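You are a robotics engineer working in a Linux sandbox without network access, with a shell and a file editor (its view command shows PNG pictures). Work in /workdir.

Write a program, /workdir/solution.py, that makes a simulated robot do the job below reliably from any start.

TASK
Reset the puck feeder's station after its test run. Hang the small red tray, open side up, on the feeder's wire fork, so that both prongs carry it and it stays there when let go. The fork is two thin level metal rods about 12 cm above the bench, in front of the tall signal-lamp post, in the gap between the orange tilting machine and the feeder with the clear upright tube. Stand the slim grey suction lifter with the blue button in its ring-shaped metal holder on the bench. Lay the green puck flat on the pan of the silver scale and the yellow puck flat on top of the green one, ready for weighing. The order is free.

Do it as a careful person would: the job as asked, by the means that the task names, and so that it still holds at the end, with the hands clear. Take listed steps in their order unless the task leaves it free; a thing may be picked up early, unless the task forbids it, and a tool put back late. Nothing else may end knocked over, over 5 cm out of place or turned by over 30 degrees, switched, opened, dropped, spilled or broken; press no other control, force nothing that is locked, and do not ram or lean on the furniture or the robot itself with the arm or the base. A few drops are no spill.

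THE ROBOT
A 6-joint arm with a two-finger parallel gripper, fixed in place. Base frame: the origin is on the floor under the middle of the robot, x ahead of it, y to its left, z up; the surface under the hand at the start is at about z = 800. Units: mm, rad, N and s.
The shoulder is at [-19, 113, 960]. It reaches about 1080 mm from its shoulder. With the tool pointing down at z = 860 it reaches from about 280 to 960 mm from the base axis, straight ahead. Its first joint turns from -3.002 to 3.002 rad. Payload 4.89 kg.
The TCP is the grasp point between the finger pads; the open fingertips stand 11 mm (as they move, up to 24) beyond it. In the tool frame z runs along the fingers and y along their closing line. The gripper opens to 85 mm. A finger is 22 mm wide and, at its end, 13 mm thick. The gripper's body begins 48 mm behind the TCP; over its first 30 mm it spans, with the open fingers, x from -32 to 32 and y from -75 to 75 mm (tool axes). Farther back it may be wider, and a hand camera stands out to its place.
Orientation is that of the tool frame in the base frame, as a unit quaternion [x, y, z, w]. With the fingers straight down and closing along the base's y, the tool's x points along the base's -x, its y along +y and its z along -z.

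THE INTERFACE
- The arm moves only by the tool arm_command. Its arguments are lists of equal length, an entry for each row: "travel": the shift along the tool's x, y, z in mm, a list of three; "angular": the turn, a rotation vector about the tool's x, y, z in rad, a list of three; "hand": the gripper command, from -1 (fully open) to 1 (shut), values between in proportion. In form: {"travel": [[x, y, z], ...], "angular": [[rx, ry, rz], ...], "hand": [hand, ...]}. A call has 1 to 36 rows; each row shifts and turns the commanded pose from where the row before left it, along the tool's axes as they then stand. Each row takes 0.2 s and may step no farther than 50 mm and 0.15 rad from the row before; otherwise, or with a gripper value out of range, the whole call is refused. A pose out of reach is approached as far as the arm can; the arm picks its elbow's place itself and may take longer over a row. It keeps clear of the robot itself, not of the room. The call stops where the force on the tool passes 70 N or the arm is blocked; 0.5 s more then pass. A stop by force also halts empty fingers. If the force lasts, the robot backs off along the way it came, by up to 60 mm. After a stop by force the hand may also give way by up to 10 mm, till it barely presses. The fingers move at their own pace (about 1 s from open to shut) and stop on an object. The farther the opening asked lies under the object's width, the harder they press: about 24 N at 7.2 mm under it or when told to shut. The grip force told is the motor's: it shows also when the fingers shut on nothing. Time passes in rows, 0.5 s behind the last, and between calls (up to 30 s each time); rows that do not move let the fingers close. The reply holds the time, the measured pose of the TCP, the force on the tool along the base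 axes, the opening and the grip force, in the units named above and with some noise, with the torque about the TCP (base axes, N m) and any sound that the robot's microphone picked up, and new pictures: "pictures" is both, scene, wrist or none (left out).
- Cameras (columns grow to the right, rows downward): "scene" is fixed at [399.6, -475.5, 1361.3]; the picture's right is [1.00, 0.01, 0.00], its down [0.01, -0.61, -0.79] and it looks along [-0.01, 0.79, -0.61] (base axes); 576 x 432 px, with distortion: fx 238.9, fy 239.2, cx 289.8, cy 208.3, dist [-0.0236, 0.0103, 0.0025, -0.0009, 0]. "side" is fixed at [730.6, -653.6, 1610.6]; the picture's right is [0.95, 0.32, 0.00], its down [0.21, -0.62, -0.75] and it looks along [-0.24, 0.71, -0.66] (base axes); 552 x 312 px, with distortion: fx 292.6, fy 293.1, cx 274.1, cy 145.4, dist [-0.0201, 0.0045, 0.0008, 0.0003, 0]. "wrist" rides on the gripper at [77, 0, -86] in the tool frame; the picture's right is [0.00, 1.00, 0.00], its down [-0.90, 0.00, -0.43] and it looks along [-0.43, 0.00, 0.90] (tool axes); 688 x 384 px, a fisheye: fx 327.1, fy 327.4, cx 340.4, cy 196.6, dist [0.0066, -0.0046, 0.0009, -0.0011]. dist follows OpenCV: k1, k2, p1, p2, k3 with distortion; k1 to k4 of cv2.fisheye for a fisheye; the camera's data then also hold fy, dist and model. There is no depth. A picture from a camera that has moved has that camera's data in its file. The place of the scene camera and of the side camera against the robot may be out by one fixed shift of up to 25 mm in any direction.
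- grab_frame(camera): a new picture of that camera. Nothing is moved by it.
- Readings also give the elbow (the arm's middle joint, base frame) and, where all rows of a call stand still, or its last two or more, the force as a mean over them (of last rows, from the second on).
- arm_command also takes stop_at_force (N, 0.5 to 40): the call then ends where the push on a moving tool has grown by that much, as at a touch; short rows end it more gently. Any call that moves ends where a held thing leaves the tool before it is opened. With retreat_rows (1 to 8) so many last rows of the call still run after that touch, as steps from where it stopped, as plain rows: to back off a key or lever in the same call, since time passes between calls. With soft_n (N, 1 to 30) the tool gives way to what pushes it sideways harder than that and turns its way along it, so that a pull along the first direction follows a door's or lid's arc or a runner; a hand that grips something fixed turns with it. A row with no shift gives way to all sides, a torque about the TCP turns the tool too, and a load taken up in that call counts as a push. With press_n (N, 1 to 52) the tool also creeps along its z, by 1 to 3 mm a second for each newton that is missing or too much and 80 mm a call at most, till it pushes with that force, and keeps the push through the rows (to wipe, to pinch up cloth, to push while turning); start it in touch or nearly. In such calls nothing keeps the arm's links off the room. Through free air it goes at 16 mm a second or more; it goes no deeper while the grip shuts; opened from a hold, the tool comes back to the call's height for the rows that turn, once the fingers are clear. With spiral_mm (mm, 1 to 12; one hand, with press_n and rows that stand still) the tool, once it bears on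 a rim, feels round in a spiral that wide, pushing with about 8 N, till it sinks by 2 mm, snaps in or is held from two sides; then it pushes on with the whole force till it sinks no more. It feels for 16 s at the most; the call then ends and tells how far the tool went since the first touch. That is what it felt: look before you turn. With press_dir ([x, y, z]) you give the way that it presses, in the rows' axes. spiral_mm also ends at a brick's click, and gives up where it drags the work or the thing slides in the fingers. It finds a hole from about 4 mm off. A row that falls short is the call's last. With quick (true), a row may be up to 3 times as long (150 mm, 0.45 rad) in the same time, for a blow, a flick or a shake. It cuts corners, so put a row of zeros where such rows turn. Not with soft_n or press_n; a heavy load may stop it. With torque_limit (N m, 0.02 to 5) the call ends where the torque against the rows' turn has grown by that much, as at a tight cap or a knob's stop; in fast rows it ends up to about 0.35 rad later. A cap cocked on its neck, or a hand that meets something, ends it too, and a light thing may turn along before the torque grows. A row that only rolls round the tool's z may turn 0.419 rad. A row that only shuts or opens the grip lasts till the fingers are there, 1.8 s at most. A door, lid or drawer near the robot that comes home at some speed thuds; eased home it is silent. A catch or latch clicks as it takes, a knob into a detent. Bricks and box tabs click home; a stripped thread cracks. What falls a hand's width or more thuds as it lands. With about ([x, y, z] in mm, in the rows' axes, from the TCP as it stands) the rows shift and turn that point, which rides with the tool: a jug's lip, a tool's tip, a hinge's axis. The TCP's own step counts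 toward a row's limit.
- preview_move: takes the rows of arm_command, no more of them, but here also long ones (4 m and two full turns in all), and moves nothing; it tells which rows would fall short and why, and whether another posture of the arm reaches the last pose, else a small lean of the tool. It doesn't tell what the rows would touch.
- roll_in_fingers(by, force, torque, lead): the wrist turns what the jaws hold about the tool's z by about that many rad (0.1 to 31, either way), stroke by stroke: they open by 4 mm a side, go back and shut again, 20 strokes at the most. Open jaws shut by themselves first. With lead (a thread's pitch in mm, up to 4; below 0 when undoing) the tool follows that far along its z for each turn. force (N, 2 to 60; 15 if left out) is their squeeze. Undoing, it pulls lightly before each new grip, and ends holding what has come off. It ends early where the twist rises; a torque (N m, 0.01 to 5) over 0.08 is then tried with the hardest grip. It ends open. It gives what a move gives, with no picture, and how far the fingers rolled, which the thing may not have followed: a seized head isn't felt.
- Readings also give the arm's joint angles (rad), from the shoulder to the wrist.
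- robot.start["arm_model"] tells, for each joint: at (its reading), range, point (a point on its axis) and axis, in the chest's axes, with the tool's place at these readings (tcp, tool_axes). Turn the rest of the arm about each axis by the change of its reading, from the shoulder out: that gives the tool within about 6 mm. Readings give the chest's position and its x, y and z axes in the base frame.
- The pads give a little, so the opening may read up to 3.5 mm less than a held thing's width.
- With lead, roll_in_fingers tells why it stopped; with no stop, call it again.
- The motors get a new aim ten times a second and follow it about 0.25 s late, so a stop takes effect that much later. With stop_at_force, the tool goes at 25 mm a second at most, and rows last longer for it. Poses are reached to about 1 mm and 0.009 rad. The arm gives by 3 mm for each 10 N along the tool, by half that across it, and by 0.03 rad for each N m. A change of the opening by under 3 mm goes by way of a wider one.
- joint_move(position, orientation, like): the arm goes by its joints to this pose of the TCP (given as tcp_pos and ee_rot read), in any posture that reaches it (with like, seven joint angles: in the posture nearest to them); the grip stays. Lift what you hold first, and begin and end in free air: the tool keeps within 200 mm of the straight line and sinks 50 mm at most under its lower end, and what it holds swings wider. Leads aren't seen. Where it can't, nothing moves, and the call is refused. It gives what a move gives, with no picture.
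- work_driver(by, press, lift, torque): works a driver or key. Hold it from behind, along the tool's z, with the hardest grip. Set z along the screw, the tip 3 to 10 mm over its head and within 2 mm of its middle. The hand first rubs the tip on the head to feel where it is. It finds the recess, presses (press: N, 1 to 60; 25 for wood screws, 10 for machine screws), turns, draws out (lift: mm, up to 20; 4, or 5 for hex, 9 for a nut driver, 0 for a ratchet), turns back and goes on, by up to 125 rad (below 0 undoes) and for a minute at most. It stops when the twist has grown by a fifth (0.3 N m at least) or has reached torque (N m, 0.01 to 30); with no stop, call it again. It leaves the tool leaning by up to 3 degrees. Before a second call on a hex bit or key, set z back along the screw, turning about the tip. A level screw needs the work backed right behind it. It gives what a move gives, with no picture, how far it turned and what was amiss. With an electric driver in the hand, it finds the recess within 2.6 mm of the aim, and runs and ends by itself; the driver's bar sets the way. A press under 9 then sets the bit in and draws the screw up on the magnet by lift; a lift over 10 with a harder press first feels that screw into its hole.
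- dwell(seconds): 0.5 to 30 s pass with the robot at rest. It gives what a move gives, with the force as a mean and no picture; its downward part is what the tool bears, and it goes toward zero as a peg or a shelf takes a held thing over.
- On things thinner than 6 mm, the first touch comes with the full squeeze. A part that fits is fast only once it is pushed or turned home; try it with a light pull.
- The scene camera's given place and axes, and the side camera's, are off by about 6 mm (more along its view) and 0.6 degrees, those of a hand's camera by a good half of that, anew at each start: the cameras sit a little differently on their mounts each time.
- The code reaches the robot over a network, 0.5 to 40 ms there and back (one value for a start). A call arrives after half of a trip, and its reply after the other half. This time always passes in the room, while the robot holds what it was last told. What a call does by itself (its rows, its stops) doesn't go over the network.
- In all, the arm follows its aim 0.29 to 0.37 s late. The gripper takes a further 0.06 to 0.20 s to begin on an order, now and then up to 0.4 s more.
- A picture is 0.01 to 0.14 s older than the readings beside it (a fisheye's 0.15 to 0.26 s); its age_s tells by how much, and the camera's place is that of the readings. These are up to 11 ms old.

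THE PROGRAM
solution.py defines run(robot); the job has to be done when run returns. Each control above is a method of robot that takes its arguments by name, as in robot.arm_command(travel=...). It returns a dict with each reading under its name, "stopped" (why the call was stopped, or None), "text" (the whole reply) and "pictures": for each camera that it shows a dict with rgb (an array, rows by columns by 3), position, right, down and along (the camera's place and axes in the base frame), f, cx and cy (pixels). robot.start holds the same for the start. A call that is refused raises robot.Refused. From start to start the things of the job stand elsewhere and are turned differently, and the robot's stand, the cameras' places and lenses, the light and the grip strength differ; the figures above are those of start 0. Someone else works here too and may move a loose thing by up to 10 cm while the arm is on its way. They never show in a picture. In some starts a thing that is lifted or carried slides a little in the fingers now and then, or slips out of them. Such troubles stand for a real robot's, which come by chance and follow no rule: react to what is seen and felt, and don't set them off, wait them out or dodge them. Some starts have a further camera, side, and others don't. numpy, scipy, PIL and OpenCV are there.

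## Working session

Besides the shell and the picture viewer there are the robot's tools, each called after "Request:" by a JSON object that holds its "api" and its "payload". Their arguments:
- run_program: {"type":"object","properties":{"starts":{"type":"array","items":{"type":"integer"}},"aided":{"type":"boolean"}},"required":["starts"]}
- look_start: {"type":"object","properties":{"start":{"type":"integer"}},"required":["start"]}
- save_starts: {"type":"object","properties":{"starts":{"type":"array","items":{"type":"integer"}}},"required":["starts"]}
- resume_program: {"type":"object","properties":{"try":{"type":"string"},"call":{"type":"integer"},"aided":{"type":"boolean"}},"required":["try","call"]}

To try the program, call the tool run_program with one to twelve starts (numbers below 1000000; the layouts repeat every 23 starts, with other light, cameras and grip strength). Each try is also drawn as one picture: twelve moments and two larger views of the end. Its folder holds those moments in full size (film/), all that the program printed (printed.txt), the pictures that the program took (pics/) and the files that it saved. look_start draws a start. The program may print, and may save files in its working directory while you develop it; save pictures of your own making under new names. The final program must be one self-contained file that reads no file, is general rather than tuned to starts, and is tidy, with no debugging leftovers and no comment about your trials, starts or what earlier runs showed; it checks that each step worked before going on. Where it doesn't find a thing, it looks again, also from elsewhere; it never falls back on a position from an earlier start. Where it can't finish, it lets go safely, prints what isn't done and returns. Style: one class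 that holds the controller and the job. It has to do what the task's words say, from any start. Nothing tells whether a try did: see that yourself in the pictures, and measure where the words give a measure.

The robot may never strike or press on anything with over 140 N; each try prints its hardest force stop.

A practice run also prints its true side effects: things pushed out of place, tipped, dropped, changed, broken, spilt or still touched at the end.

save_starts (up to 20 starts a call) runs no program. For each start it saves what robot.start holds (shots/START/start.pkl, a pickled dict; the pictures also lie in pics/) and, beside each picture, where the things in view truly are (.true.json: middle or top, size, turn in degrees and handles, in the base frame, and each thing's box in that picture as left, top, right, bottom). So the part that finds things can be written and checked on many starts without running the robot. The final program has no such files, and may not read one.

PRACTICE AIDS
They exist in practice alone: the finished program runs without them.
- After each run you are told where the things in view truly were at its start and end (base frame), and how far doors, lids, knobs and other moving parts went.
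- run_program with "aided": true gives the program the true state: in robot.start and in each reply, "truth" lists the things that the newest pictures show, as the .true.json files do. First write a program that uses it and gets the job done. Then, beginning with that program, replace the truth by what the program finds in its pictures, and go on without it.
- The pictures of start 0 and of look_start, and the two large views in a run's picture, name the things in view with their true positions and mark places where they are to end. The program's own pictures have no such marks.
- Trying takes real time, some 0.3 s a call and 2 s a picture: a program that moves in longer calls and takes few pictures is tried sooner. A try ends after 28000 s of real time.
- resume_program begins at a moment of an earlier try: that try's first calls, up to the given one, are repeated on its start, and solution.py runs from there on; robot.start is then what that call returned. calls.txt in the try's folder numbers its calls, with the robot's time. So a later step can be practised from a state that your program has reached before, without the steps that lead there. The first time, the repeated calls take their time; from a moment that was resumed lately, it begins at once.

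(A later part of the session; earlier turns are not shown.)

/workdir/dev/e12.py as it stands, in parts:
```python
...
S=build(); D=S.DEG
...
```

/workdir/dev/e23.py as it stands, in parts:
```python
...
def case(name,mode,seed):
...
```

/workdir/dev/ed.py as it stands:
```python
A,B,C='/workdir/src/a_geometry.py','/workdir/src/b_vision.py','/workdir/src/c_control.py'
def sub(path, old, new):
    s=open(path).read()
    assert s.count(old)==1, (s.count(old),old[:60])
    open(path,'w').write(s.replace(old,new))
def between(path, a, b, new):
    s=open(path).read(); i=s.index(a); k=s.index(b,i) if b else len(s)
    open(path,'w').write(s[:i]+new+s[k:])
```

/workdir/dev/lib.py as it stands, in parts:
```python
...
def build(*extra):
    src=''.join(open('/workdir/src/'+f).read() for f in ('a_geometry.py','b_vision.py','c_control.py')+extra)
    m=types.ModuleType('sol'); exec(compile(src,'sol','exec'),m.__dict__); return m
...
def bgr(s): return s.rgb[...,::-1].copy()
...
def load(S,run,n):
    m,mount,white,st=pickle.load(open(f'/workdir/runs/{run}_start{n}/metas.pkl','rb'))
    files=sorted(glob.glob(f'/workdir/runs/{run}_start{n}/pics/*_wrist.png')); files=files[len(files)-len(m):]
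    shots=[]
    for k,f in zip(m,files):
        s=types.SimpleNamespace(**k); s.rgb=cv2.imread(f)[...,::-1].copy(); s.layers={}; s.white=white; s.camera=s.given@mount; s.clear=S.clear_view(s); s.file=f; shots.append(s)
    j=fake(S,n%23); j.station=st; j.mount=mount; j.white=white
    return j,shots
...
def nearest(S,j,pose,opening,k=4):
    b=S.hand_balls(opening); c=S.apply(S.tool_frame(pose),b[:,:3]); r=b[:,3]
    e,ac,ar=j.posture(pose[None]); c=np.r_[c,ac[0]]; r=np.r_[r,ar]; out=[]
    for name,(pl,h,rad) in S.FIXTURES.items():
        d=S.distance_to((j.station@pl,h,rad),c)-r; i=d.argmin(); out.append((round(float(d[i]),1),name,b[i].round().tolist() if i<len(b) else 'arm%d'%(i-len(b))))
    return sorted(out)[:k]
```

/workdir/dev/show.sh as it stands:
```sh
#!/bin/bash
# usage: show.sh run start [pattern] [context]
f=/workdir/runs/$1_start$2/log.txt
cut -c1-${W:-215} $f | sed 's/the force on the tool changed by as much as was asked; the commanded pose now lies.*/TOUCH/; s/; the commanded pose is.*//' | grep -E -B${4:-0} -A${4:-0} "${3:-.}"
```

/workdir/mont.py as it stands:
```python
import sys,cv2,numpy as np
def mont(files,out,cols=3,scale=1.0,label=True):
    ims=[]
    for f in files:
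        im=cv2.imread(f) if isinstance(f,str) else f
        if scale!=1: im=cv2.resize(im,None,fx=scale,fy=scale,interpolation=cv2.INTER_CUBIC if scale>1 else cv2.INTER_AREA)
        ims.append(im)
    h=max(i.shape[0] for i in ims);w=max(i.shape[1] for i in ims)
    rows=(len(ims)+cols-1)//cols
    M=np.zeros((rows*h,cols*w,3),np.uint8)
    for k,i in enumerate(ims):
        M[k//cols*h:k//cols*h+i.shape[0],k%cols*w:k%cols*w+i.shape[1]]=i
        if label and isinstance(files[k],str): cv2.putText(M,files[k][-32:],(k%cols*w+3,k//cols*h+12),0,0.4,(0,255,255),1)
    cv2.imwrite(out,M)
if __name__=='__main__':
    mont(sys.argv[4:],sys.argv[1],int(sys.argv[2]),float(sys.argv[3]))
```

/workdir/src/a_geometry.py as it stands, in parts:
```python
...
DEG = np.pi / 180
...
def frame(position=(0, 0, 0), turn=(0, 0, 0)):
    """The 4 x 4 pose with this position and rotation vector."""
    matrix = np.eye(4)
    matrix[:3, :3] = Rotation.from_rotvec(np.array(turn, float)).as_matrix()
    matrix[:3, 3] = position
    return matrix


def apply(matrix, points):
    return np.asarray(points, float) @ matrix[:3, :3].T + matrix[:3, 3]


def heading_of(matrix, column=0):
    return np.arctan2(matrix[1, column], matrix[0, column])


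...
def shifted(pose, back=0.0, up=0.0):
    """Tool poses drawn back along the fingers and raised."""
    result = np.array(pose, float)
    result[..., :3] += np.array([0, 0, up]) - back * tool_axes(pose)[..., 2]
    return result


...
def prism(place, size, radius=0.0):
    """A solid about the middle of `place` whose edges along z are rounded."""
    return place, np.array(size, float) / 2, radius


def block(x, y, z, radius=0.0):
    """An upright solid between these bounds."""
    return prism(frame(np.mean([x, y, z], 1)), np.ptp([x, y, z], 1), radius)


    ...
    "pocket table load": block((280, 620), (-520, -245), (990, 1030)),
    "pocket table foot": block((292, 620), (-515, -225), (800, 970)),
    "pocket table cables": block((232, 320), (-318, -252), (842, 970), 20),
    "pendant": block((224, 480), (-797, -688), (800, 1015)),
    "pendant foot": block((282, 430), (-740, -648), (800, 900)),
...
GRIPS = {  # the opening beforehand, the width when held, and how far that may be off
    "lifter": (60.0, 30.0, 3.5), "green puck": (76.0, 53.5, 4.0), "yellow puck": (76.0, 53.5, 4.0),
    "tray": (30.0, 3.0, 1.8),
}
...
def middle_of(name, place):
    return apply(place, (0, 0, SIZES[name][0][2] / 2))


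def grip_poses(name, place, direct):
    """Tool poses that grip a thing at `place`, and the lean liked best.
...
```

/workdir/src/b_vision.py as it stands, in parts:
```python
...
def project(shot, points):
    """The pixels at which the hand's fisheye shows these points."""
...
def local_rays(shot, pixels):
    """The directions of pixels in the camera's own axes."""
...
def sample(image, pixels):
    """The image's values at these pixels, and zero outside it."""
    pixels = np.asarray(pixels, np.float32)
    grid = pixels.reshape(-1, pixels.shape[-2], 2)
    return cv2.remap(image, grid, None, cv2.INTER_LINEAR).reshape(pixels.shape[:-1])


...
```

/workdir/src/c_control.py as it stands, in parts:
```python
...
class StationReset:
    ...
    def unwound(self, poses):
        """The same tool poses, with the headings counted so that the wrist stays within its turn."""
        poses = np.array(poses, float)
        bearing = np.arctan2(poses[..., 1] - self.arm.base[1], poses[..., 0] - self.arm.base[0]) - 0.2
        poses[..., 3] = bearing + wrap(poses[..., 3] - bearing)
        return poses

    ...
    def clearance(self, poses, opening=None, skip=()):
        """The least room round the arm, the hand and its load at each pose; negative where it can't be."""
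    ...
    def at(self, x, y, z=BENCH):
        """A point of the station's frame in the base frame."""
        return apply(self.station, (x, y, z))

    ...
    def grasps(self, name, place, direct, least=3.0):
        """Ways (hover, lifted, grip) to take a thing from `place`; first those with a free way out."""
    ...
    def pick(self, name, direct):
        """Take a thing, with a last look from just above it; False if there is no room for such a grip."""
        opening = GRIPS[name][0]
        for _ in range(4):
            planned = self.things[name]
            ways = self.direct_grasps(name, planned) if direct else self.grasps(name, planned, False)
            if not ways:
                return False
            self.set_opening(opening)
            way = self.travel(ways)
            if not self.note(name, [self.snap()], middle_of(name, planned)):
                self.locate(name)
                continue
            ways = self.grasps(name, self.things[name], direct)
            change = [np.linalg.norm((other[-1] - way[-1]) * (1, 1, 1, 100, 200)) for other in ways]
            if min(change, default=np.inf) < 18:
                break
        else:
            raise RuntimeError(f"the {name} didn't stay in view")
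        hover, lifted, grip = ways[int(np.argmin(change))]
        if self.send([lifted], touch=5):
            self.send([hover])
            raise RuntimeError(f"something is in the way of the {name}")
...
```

```bash
cd /workdir && cat > dev/e24.py <<'EOF'
import sys; sys.path.insert(0,'dev')
from e23 import *
name,mode=sys.argv[1:3]
for k in map(int,sys.argv[3:]):
    j,n,P=case(name,mode,k); g,_=S.grip_poses(name,P,False); g=j.unwound(g)
    ways=np.stack([S.shifted(g,75),S.shifted(g,38),g],1); c=j.clearance(ways,S.GRIPS[name][0],(name,))
    print(k,'L',n,'yaw',round(S.heading_of(j.station)/D),S.apply(np.linalg.inv(j.station),S.middle_of(name,P)).round(),'easy',(c.min(1)>-100).sum(),'of',len(c))
    for i in np.argsort(-c.min(1))[:4]:
        w=ways[i][c[i].argmin()]
        print('   hd %d lean %d'%((g[i,3]-S.heading_of(j.station))/D,round(g[i,4]/D)),c[i].round(1),nearest(S,j,w,S.GRIPS[name][0],2))
    ok=(c.min(1)>-100); print('   easy leans by heading:',{int((h-S.heading_of(j.station))/D):(int(g[ok&(g[:,3]==h),4].min()/D),int(g[ok&(g[:,3]==h),4].max()/D)) for h in np.unique(g[ok,3])})
print(j.arm)
EOF
python3 dev/e24.py 'green puck' move 54 60 22 1 | cut -c1-420; python3 dev/e24.py lifter lie 224 226 233 240 | cut -c1-300
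```

```text
54 L 7 yaw -45 [ 226. -247.  810.] easy 116 of 336
   hd -135 lean -70 [-1.7 -0.2 -2. ] [(-2.0, 'pocket table cables', [0.0, 54.0, -43.0, 16.0]), (21.4, 'cradle foot', 'arm3')]
   hd 14 lean 20 [ 9.1 -3.1 -7.8] [(-7.8, 'pocket table cables', [-5.0, -44.0, -17.0, 7.0]), (5.3, 'cradle gearbox', 'arm12')]
   hd -135 lean -60 [21.4 -7.3 -7.8] [(-7.8, 'pocket table cables', [0.0, 54.0, -43.0, 16.0]), (12.4, 'cradle foot', 'arm3')]
   hd -120 lean -70 [ 2.9 -8.9 -8.9] [(-4.6, 'pocket table cables', [5.0, 44.0, -5.0, 7.0]), (39.2, 'pocket table foot', [5.0, 44.0, 7.0, 7.0])]
   easy leans by heading: {-150: (-70, -10), -149: (-50, -50), -135: (-80, -10), -120: (-70, -10), -119: (-80, -29), -105: (-70, -20), -104: (-59, -10), -90: (-70, -20), -60: (20, 20), -59: (29, 29), -45: (29, 29), -44: (40, 40), -30: (29, 29), -29: (50, 50), -15: (29, 29), -14: (50, 50), 0: (40, 50), 14: (20, 40), 29: (20, 20), 30: (10, 29), 44: (10, 50), 45: (20, 40), 59: (40, 50), 60: (29, 29), 74: (20, 20), 75: (
60 L 4 yaw -45 [ 238. -242.  810.] easy 146 of 336
   hd 0 lean 20 [ 9.  -3.6 -8.2] [(-8.2, 'pocket table cables', [-5.0, -44.0, -17.0, 7.0]), (6.7, 'cradle gearbox', 'arm12')]
   hd -135 lean -70 [15.  -4.6 -8.8] [(-8.8, 'pocket table cables', [0.0, 54.0, -43.0, 16.0]), (16.4, 'pocket table foot', [5.0, 44.0, 7.0, 7.0])]
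   hd -14 lean 20 [ 14.6  -0.7 -10.1] [(-10.1, 'pocket table cables', [-53.0, -15.0, -89.0, 2.0]), (-5.2, 'cradle gearbox', 'arm13')]
   hd 0 lean 10 [ -4.3 -10.7 -13.6] [(-13.6, 'pocket table cables', [0.0, -37.0, -55.0, 19.0]), (6.1, 'pocket table', [-53.0, -15.0, -130.0, 2.0])]
   easy leans by heading: {-150: (-20, -20), -149: (-50, -10), -135: (-70, 0), -134: (-29, -29), -120: (-80, 0), -119: (-70, -10), -105: (-70, -10), -104: (-29, -29), -90: (-59, 0), -89: (-20, -20), -75: (-10, -10), -74: (-20, -20), -60: (40, 40), -59: (0, 29), -45: (50, 50), -44: (40, 40), -30: (29, 29), -29: (50, 50), -15: (10, 10), -14: (0, 0), 0: (20, 20), 14: (50, 50), 15: (10, 10), 29: (40, 40), 30: (0, 0), 44:
22 L 17 yaw 45 [ 304. -188.  810.] easy 62 of 336
   hd -15 lean 30 [ -2.9  -0.7 -10. ] [(-10.0, 'pocket table foot', [-5.0, -44.0, 7.0, 7.0]), (-5.3, 'pocket table cables', [0.0, -70.0, -42.0, 8.0])]
   hd 165 lean -30 [ -2.9  -0.7 -10. ] [(-10.0, 'pocket table foot', [5.0, 44.0, 7.0, 7.0]), (-5.3, 'pocket table cables', [0.0, 70.0, -42.0, 8.0])]
   hd 0 lean 40 [  2.  -13.1 -14.9] [(-14.9, 'pocket table foot', [-5.0, -44.0, 7.0, 7.0]), (-14.4, 'pocket table cables', [0.0, -70.0, -42.0, 8.0])]
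   hd 0 lean 30 [-10.  -14.4 -14.9] [(-14.9, 'pocket table foot', [-5.0, -44.0, 7.0, 7.0]), (-14.4, 'pocket table cables', [0.0, -70.0, -42.0, 8.0])]
   easy leans by heading: {-135: (-29, -20), -134: (-70, -50), -120: (-70, -50), -105: (-70, -29), -104: (-80, -40), -90: (-50, -50), -30: (50, 50), -15: (29, 40), 0: (29, 29), 14: (20, 40), 29: (20, 50), 44: (40, 50), 45: (20, 29), 59: (50, 50), 60: (40, 40), 74: (40, 50), 75: (29, 29), 90: (50, 50), 149: (-50, -40), 150: (-59, -59), 165: (-70, -29), 180: (-59, -59)}
1 L 10 yaw 0 [ 264. -259.  810.] easy 180 of 336
   hd -149 lean -60 [  4.1  -7.3 -11. ] [(-11.0, 'pocket table cables', [0.0, 37.0, -55.0, 19.0]), (-1.0, 'pocket table foot', [5.0, 44.0, 7.0, 7.0])]
   hd -135 lean -60 [ 11.2  -7.3 -15.1] [(-15.1, 'pocket table cables', [84.0, 0.0, -100.0, 21.0]), (-10.3, 'pocket table foot', [5.0, 44.0, 7.0, 7.0])]
   hd 0 lean 40 [ -9.1 -15.1 -10.7] [(-15.1, 'pocket table cables', [-5.0, -44.0, 7.0, 7.0]), (-2.0, 'cradle upright', 'arm3')]
   hd -44 lean 30 [ 17.6   1.8 -16.6] [(-16.6, 'pocket table cables', [-53.0, -15.0, -89.0, 2.0]), (-11.3, 'pocket table foot', [-5.0, 44.0, 7.0, 7.0])]
   easy leans by heading: {-150: (-40, -10), -149: (-59, -50), -135: (-80, 0), -134: (-50, -20), -120: (-70, 0), -119: (-80, 10), -105: (-70, 0), -104: (-10, -10), -90: (-10, 20), -89: (-40, -40), -75: (10, 20), -74: (50, 50), -60: (50, 50), -59: (10, 20), -45: (20, 20), -44: (29, 29), -30: (-10, 40), -29: (10, 20), -15: (20, 20), -14: (50, 50), 0: (10, 20), 14: (0, 0), 15: (40, 40), 29: (20, 40), 30: (0, 50), 44: (0
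namespace(base=array([ 59.9,   0. , 960.1]), limits=array([[-1.88495559,  2.96706   ],
       [-1.65806   ,  1.95477   ],
       [ 0.03491   ,  2.86234   ],
       [-1.15192   ,  4.76475   ],
       [-3.05433   ,  3.05433   ]]), offsets=array([138.02182,   7.01106, 134.05138]), upper=np.float64(425.01385530271466), fore=np.float64(392.0259344093823), link=np.float64(100.03942817789225), hand=np.float64(242.05004381362852))
224 L 19 yaw 45 [ 219. -634.  816.] easy 52 of 78
   hd 47 lean -15 [14.9 -1.2  0.3] [(-1.2, 'pendant foot', [0.0, -70.0, -42.0, 8.0]), (7.9, 'pendant', [0.0, -70.0, -42.0, 8.0])]
   hd -132 lean -5 [ 0.2  2.6 -2.4] [(-2.4, 'pendant foot', [0.0, 70.0, -42.0, 8.0]), (5.0, 'pendant', [0.0, 70.0, -42.0, 8.0])]
   hd 47 lean 5 [ 0.2  2.6 -2.4] [(-2.4, 'pendant foot', [0.0, -70.0, -42.0, 8.0]), (5.0, 'pendant', [0.0, -70.0, -42.0, 8.0])]
   hd 47 lean -5 [-1.5 -3.8 -6.2] [(-6.2, 'pendant', [0.0, -70.0, -42.0, 8.0]), (8.1, 'pendant foot', [0.0, -70.0, -42.0, 8.0])]
   easy leans by heading: {-132: (5, 25), 47: (25, 35)}
226 L 20 yaw 0 [ 110. -682.  816.] easy 25 of 78
   hd -15 lean 45 [40.  29.1  2.4] [(34.1, 'holder foot', [-5.0, -36.0, 12.0, 7.0]), (52.9, 'holder', [-5.0, -36.0, 12.0, 7.0])]
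   hd -15 lean -15 [17.4 23.9  2.1] [(4.5, 'holder', [0.0, -70.0, -42.0, 8.0]), (6.1, 'holder foot', [-5.0, -36.0, 12.0, 7.0])]
   hd -15 lean -5 [34.6 28.7  2. ] [(5.9, 'holder foot', [-5.0, -36.0, 12.0, 7.0]), (13.7, 'holder', [0.0, -70.0, -42.0, 8.0])]
   hd -15 lean 45 [40.  18.8  2. ] [(12.6, 'holder foot', [-5.0, -36.0, 12.0, 7.0]), (33.4, 'holder', [-5.0, -36.0, 12.0, 7.0])]
   easy leans by heading: {-15: (-25, 45)}
233 L 2 yaw 0 [ -44. -736.  816.] easy 70 of 78
   hd 4 lean -15 [ 40.   20.9 -13.9] [(45.4, 'holder', [-53.0, -15.0, -89.0, 2.0]), (91.0, 'holder foot', [-5.0, -36.0, -12.0, 7.0])]
   hd -175 lean 15 [ 40.   20.9 -13.9] [(23.9, 'holder', [84.0, 0.0, -100.0, 21.0]), (73.7, 'holder foot', [84.0, 0.0, -100.0, 21.0])]
   hd -175 lean 25 [ 40.   19.  -13.9] [(9.7, 'holder', [84.0, 0.0, -100.0, 21.0]), (54.4, 'holder foot', [84.0, 0.0, -100.0, 21.0])]
   hd 4 lean -25 [ 40.   19.  -13.9] [(28.1, 'holder', [-53.0, -15.0, -89.0, 2.0]), (78.0, 'holder foot', [-53.0, -15.0, -89.0, 2.0])]
   easy leans by heading: {-175: (-75, 45), 4: (-45, 35)}
240 L 20 yaw 0 [ 108. -662.  816.] easy 60 of 78
   hd -147 lean -15 [37.7 30.7  1.6] [(5.3, 'holder', [0.0, 70.0, -42.0, 8.0]), (12.6, 'holder foot', [-5.0, 36.0, 12.0, 7.0])]
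   hd 32 lean 15 [37.7 30.7  1.6] [(5.3, 'holder', [0.0, -70.0, -42.0, 8.0]), (12.6, 'holder foot', [5.0, -36.0, 12.0, 7.0])]
   hd -147 lean -5 [40.  29.1  1.2] [(10.4, 'holder', [0.0, 70.0, -42.0, 8.0]), (12.4, 'holder foot', [-5.0, 36.0, 12.0, 7.0])]
   hd 32 lean 5 [40.  29.1  1.2] [(10.4, 'holder', [0.0, -70.0, -42.0, 8.0]), (12.4, 'holder foot', [5.0, -36.0, 12.0, 7.0])]
   easy leans by heading: {-147: (-75, 14), 32: (5, 5)}
namespace(base=array([ 60.1,   0. , 960.1]), limits=array([[-1.88495559,  2.96706   ],
       [-1.65806   ,  1.95477   ],
       [ 0.03491   ,  2.86234   ],
       [-1.15192   ,  4.76475   ],
       [-3.05433   ,  3.05433   ]]), offsets=array([137.98496,   6.97483, 134.02269]), upper=np.float64(424.9891683154102), fore=np.float64(392.00274453701115), link=np.float64(99.92658570764769), hand=np.float64(242.04002188130266))
```

```bash
cd /workdir && cat dev/e20.py | head -30; ls runs/014_start3/pics | head -60 | tr '\n' ' '; W=170 dev/show.sh 014 3 'green' | head -12
```

```text
import sys; sys.path.insert(0,'/workdir/dev')
from lib import *
S=build()
def over(j,s):
    im=(255*(bgr(s)/255.)**0.7).astype(np.uint8); M=np.zeros(im.shape[:2],np.uint8)
    for name,(pl,h,r) in S.FIXTURES.items():
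        if name in('fence',): continue
        nz=max(int(h[2]/15),2); zs=np.linspace(-h[2],h[2],nz+1)
        nx=max(int(h[0]/30),1) if r==0 else 1; ny=max(int(h[1]/30),1) if r==0 else 1
        for a,b in zip(zs,zs[1:]):
          for ix in range(nx):
            for iy in range(ny):
              pts=S.outline((2*h[0]/nx,2*h[1]/ny),max(r,0.01),(a,b))+(-h[0]+(2*ix+1)*h[0]/nx,-h[1]+(2*iy+1)*h[1]/ny,0)
              P=S.apply(j.station@pl,pts); loc=(P-s.camera[:3,3])@s.camera[:3,:3]
              if (loc[:,2]/np.linalg.norm(loc,axis=1)).min()<0.2: continue
              cv2.fillConvexPoly(M,cv2.convexHull(S.project(s,P).round().astype(np.int32)),1)
    im[M>0]=(im[M>0]*0.6+np.array([0,90,0])).astype(np.uint8); return im
if __name__=='__main__':
    run,n=sys.argv[1],int(sys.argv[2]); j,sh=load(S,run,n)
    mont([over(j,sh[int(k)]) for k in sys.argv[3:]],'/tmp/m.png',2,1.15)
000_scene.json 000_scene.png 000_side.json 000_side.png 000_wrist.json 000_wrist.png 003_wrist.json 003_wrist.png 007_wrist.json 007_wrist.png 012_wrist.json 012_wrist.png 016_wrist.json 016_wrist.png 022_wrist.json 022_wrist.png 027_wrist.json 027_wrist.png 032_wrist.json 032_wrist.png 036_wrist.json 036_wrist.png 041_wrist.json 041_wrist.png 045_wrist.json 045_wrist.png 050_wrist.json 050_wrist.png 056_wrist.json 056_wrist.png 065_wrist.json 065_wrist.png 072_wrist.json 072_wrist.png 086_wrist.json 086_wrist.png 091_wrist.json 091_wrist.png 096_wrist.json 096_wrist.png 100_wrist.json 100_wrist.png 106_wrist.json 106_wrist.png 113_wrist.json 113_wrist.png 122_wrist.json 122_wrist.png 137_wrist.json 137_wrist.png 141_wrist.json 141_wrist.png 147_wrist.json 147_wrist.png 161_wrist.json 161_wrist.png 166_wrist.json 166_wrist.png 173_wrist.json 173_wrist.png   44   42.6 note green puck pics 0 - 10 shares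 [0.98] at [ 776.6 -546.2  810. ] slant 0.0 ERR [ 0.6 -0.2  0. ] true tilt 0
--
 120  188.2 PICK green puck False
 125  194.3 note green puck pics 23 - 23 shares [0.95] at [ 777.1 -545.9  810. ] slant 0.0 ERR [1.1 0.1 0. ] true tilt 0
--
 132  205.8 TROUBLE the fingers missed the green puck [ 202.  -465.3  896.    45.2   20. ] ['<lambda>', 'lay_puck', 'pick', 'pick']
 142  216.2 note green puck pics 24 - 25 shares [1.0] at [ 866.  -517.1  810. ] slant 0.0 ERR [ 1.  -0.1  0. ] true tilt 0
 142  216.2 PICK green puck False
 142  216.2 TROUBLE no room to take the green puck [ 161.8 -419.1 1009.2  -19.8   15. ] ['<lambda>', 'lay_puck', 'pick', 'pick']
 143  219.8 TROUBLE the green puck has to lie on the pan first [ 146.1 -414.7 1068.2  -19.8   15. ] ['<lambda>', 'lay_puck']
--
 153  230.4 TROUBLE the green puck has to lie on the pan first [  58.7 -316.3 1008.7   45.    15.3] ['<lambda>', 'lay_puck']
```

```bash
cd /workdir && python3 - <<'EOF'
import sys; sys.path.insert(0,'dev')
from lib import *
S=build(); j,sh=load(S,'014',3)
P=j.at(260,-280,880); out=[]
for k,s in enumerate(sh):
    p=S.project(s,P[None])[0]; d=np.linalg.norm(s.camera[:3,3]-P)
    if 100<p[0]<590 and 60<p[1]<330 and d<420: out.append((d,k)); 
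out.sort(); print([(int(d),k,S.apply(np.linalg.inv(j.station),sh[k].camera[:3,3]).round().tolist()) for d,k in out[:12]])
ims=[]
for d,k in out[:1]+out[3:4]+out[6:7]+out[-1:]:
    ims.append((255*(bgr(sh[k])/255.)**0.7).astype(np.uint8))
mont(ims,'/tmp/m.png',2,1.15)
EOF
```

```text
[(242, 53, [114.0, -303.0, 1072.0]), (243, 69, [113.0, -302.0, 1073.0]), (243, 77, [113.0, -302.0, 1073.0]), (243, 61, [114.0, -303.0, 1074.0]), (244, 62, [114.0, -304.0, 1074.0]), (244, 37, [113.0, -302.0, 1074.0]), (244, 30, [113.0, -301.0, 1074.0]), (244, 78, [113.0, -304.0, 1074.0]), (245, 45, [113.0, -303.0, 1075.0]), (245, 54, [113.0, -302.0, 1075.0]), (245, 38, [113.0, -303.0, 1075.0]), (245, 46, [112.0, -302.0, 1075.0])]
```

View /tmp/m.png

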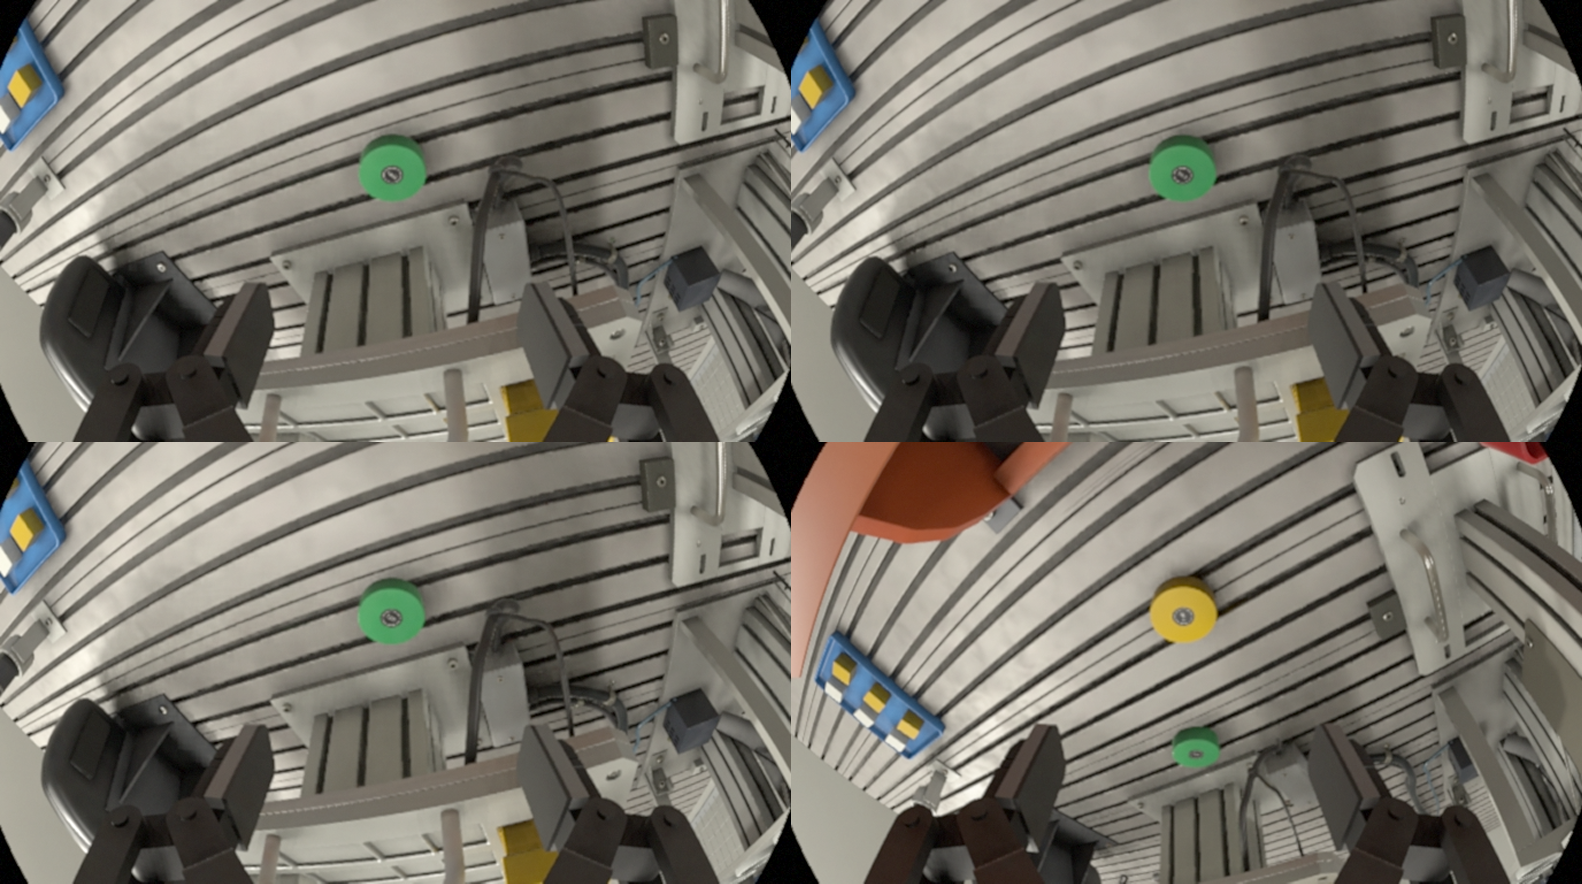

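```bash
cd /workdir && cat > /tmp/v.py <<'EOF'
import sys; sys.path.insert(0,'dev')
from lib import *
S=build()
c=[]
for run,n in (('014',3),('014',5),('014',9),('014',12),('014',15),('013',7)):
    j,sh=load(S,run,n); P=j.at(260,-280,880)
    for k,s in enumerate(sh):
        p=S.project(s,P[None]); d=np.linalg.norm(s.camera[:3,3]-P)
        pts=S.project(s,np.array([j.at(x,y,z) for x in(235,290) for y in(-315,-255) for z in (820,940)]))
        if S.sample(s.clear,pts).mean()>0.8 and d<480:
            c.append((run,n,k,S.apply(np.linalg.inv(j.station),s.camera[:3,3]).round(),int(d)))
seen=[]
for r in sorted(c,key=lambda r:r[4]):
    if all(np.linalg.norm(r[3]-o)>70 for o in seen): seen.append(r[3]); print(r)
EOF
python3 /tmp/v.py
```

```text
('014', 3, 53, array([ 114., -303., 1072.]), 242)
('014', 3, 28, array([ 128., -440., 1071.]), 282)
('014', 3, 25, array([  72., -386., 1074.]), 290)
('014', 3, 50, array([  12., -199., 1100.]), 341)
('013', 7, 11, array([ 110., -583., 1018.]), 365)
('013', 7, 6, array([  53., -463., 1174.]), 403)
('014', 3, 5, array([ -12., -439., 1184.]), 437)
```

```bash
cd /workdir && cat > /tmp/v2.py <<'EOF'
import sys; sys.path.insert(0,'dev')
from lib import *
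S=build()
ims=[]
# each view is warped onto the station's vertical plane y=-290 (x across, z up) or the level plane
for run,n,k in (('014',3,28),('013',7,11),('014',3,53),('014',3,50)):
    j,sh=load(S,run,n); s=sh[k]; c=S.project(s,j.at(262,-280,880)[None])[0].round().astype(int)
    im=(255*(bgr(s)/255.)**0.6).astype(np.uint8); im=cv2.copyMakeBorder(im,200,200,200,200,0)
    crop=cv2.resize(im[c[1]+200-80:c[1]+200+80,c[0]+200-100:c[0]+200+100],None,fx=3.6,fy=3.6,interpolation=cv2.INTER_CUBIC)
    for x in range(-100,100,20):
        X=(c[0]+x)//20*20; u=int((X-c[0]+100+0.5)*3.6); cv2.line(crop,(u,0),(u,8),(0,0,255)); cv2.putText(crop,str(X),(u-12,20),0,0.4,(0,0,255))
    for y in range(-80,80,20):
        Y=(c[1]+y)//20*20; v=int((Y-c[1]+80+0.5)*3.6); cv2.line(crop,(0,v),(8,v),(0,0,255)); cv2.putText(crop,str(Y),(10,v+4),0,0.4,(0,0,255))
    ims.append(crop); print(run,n,k,c)
mont(ims,'/tmp/m.png',2,1)
EOF
python3 /tmp/v2.py
```

```text
014 3 28 [423 226]
013 7 11 [591 233]
014 3 53 [440 162]
014 3 50 [416 300]
```

View /tmp/m.png

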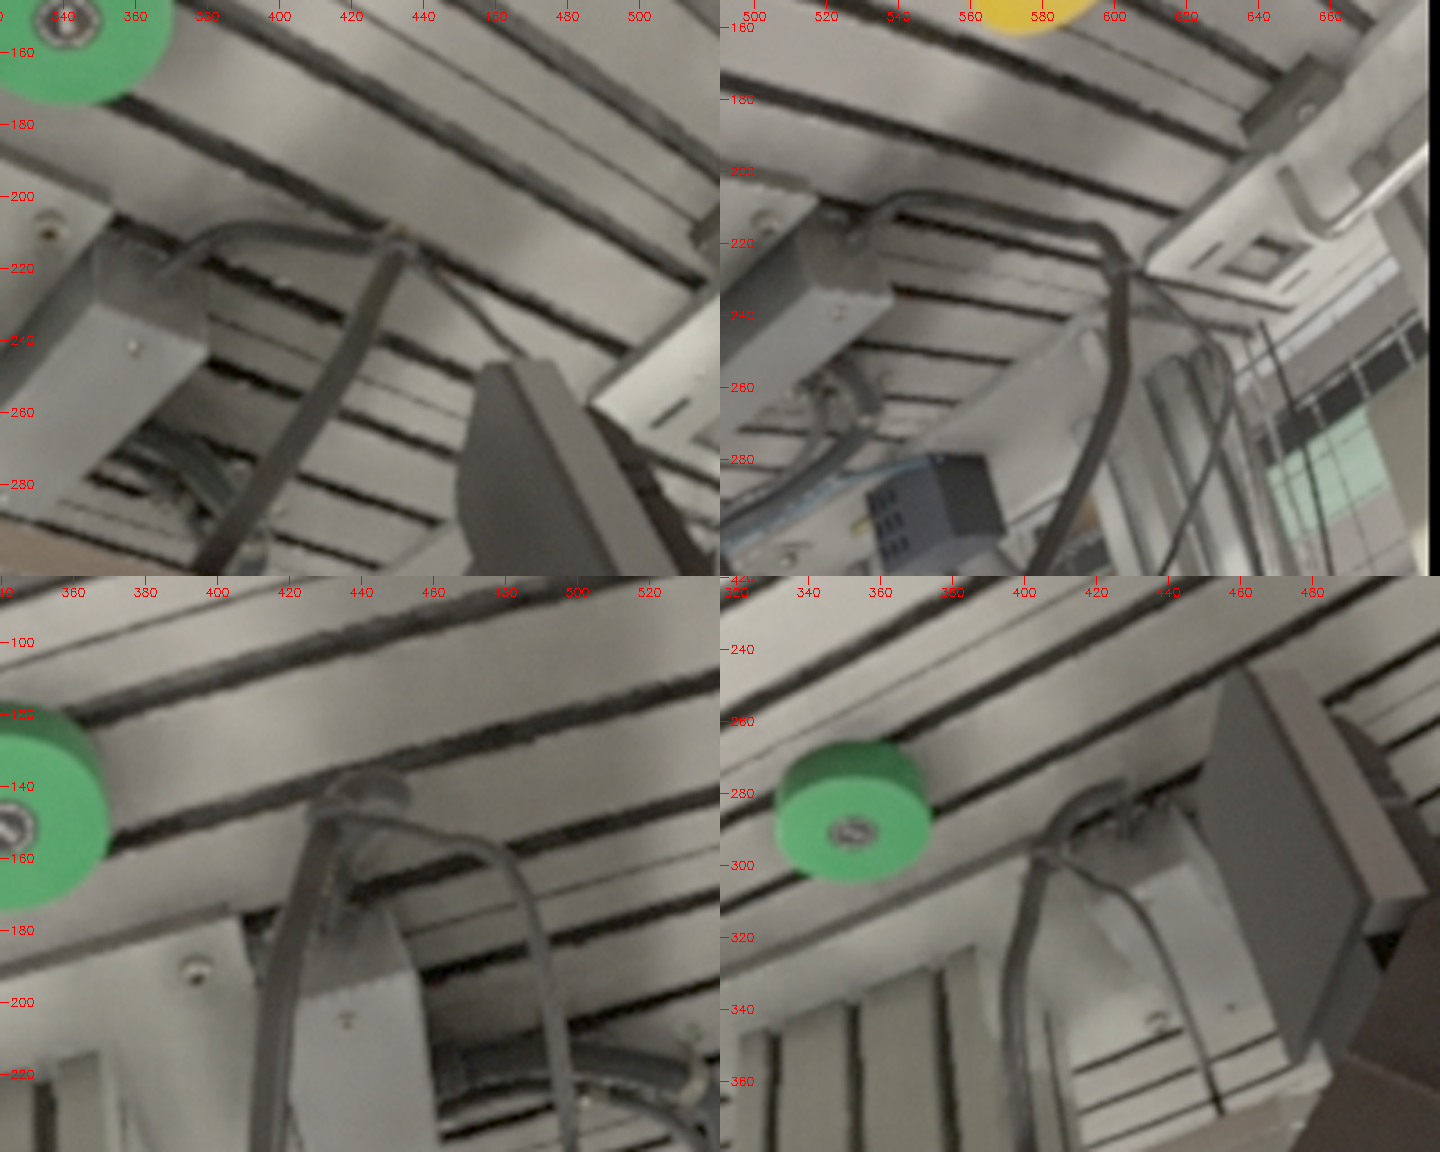

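```bash
cd /workdir && cat > dev/tri.py <<'EOF'
import sys; sys.path.insert(0,'/workdir/dev')
from lib import *
S=build(); np.set_printoptions(suppress=True,precision=0)
cache={}
def tri(obs):
    A=np.zeros((3,3)); b=np.zeros(3); rays=[]
    for (run,n,k),px in obs:
        if (run,n) not in cache: cache[run,n]=load(S,run,n)
        j,sh=cache[run,n]; s=sh[k]; cam=np.linalg.inv(j.station)@s.camera
        d=cam[:3,:3]@S.local_rays(s,np.array(px,float)); M=np.eye(3)-np.outer(d,d); A+=M; b+=M@cam[:3,3]; rays.append((M,cam[:3,3]))
    p=np.linalg.solve(A,b); return p,[round(float(np.linalg.norm(M@(p-c))),1) for M,c in rays]
if __name__=='__main__':
    a,b,c,d=('014',3,28),('013',7,11),('014',3,53),('014',3,50)
    for name,o in {'tie':[(a,(434,215)),(b,(602,227)),(c,(431,149)),(d,(407,297))],'exit':[(a,(368,222)),(b,(527,219)),(c,(434,175)),(d,(428,291))],
      'thin corner':[(b,(632,252)),(c,(480,160)),(d,(433,312))],'box r':[(a,(380,240)),(b,(537,234)),(c,(455,193))],'box l':[(a,(349,228)),(c,(425,199))],
      'bend':[(a,(419,245)),(b,(602,255)),(c,(420,180)),(d,(398,327))],'low bend':[(a,(390,210)),(b,(545,208)),(c,(450,143))],'plate corner':[(a,(354,204)),(b,(517,206)),(c,(407,178))],
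      'upper':[(a,(382,298)),(b,(582,307)),(c,(414,238))]}.items(): print(name,*tri(o))
EOF
python3 dev/tri.py
```

```text
tie [ 246. -284.  885.] [1.0, 0.0, 0.7, 1.1]
exit [ 334. -283.  811.] [2.1, 1.7, 4.3, 1.7]
thin corner [ 238. -260.  920.] [2.9, 0.5, 2.5]
box r [ 343. -264.  828.] [1.9, 0.6, 2.5]
box l [ 358. -295.  810.] [1.3, 1.3]
bend [ 251. -299.  913.] [4.2, 0.8, 3.6, 1.1]
low bend [ 317. -258.  797.] [5.2, 6.0, 8.7]
plate corner [ 326. -308.  806.] [0.3, 1.8, 2.1]
upper [ 278. -314.  946.] [6.6, 6.1, 12.3]
```

```bash
cd /workdir && python3 - <<'EOF'
import sys; sys.path.insert(0,'dev')
from ed import *
sub(A,'''    "pocket table foot": block((292, 620), (-515, -225), (800, 970)),
    "pocket table cables": block((232, 320), (-318, -252), (842, 970), 20),
''','''    "pocket table foot": block((322, 620), (-515, -225), (800, 970)),
    "pocket table cable": prism(frame((279, -281, 845), (0, -40 * DEG, 0)), (26, 26, 110), 13),
    "pocket table cable loop": block((234, 320), (-320, -252), (882, 970), 15),
''')
EOF
python3 dev/e20.py 014 3 28 53 25 5
```

```text
(no output)
```

View /tmp/m.png

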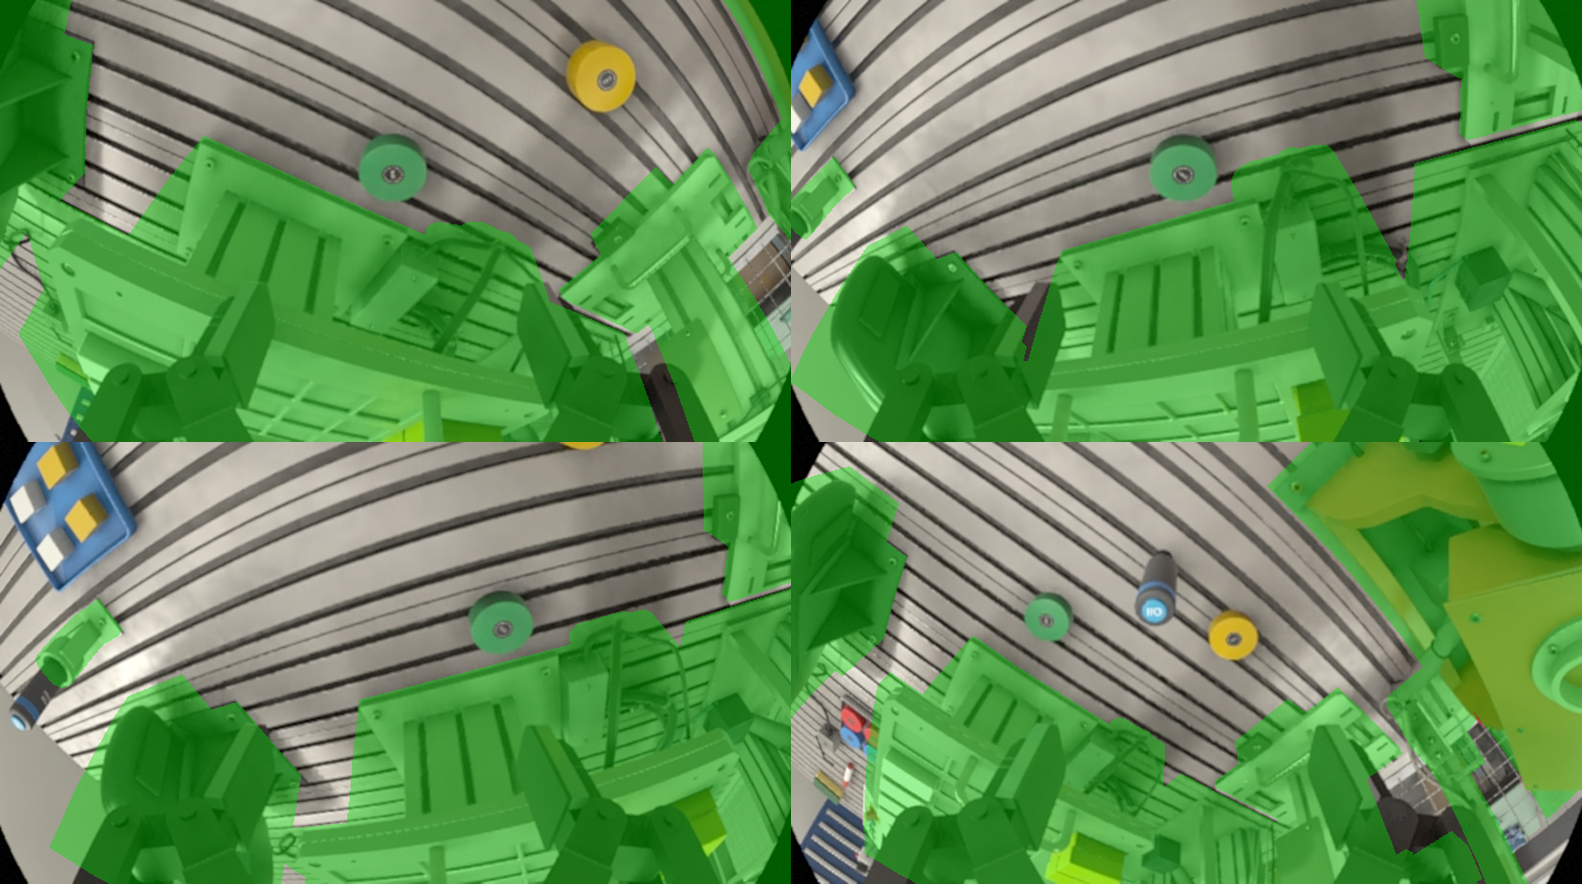

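```bash
cd /workdir && python3 - <<'EOF'
import sys; sys.path.insert(0,'dev')
from ed import *
sub(C,'''self.grasps(name, planned, False)
''','''self.grasps(name, planned, False, 0)
''')
sub(C,'''            ways = self.grasps(name, self.things[name], direct)
''','''            ways = self.grasps(name, self.things[name], direct, 2 if direct else -1)
''')
EOF
export OMP_NUM_THREADS=1 OPENBLAS_NUM_THREADS=1; (timeout 300 python3 -u dev/e23.py 'green puck' move 120 0; timeout 250 python3 -u dev/e23.py 'yellow puck' drop 80 100) > /tmp/a.txt 2>&1 & (timeout 250 python3 -u dev/e23.py lifter lie 80 200; timeout 300 python3 -u dev/e23.py tray drop 40 400) > /tmp/b.txt 2>&1; wait; cut -c1-200 /tmp/a.txt /tmp/b.txt
```

```text
22 L 17 [ 304. -188.  810.] hd -49 False no room to take the green puck gr-no gr-no 0s
77 L 1 [ 247. -276.  810.] hd -55 False no clear way for the arm gr-no gr l50 2s
yellow puck drop failed 0 restaged 1 of 80
224 L 19 [ 219. -634.  816.] hd 47 False no room to take the lifter li-no li-no 0s
233 L 2 [ -44. -736.  816.] hd 4 False no room to take the lifter li-no li-no 0s
243 L 20 [ 187. -715.  816.] hd -106 False no room to take the lifter li-no li-no 0s
256 L 10 [ 285. -503.  816.] hd 79 False no room to take the lifter li-no li-no 0s
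lifter lie failed 4 restaged 32 of 80
tray drop failed 0 restaged 16 of 40
```

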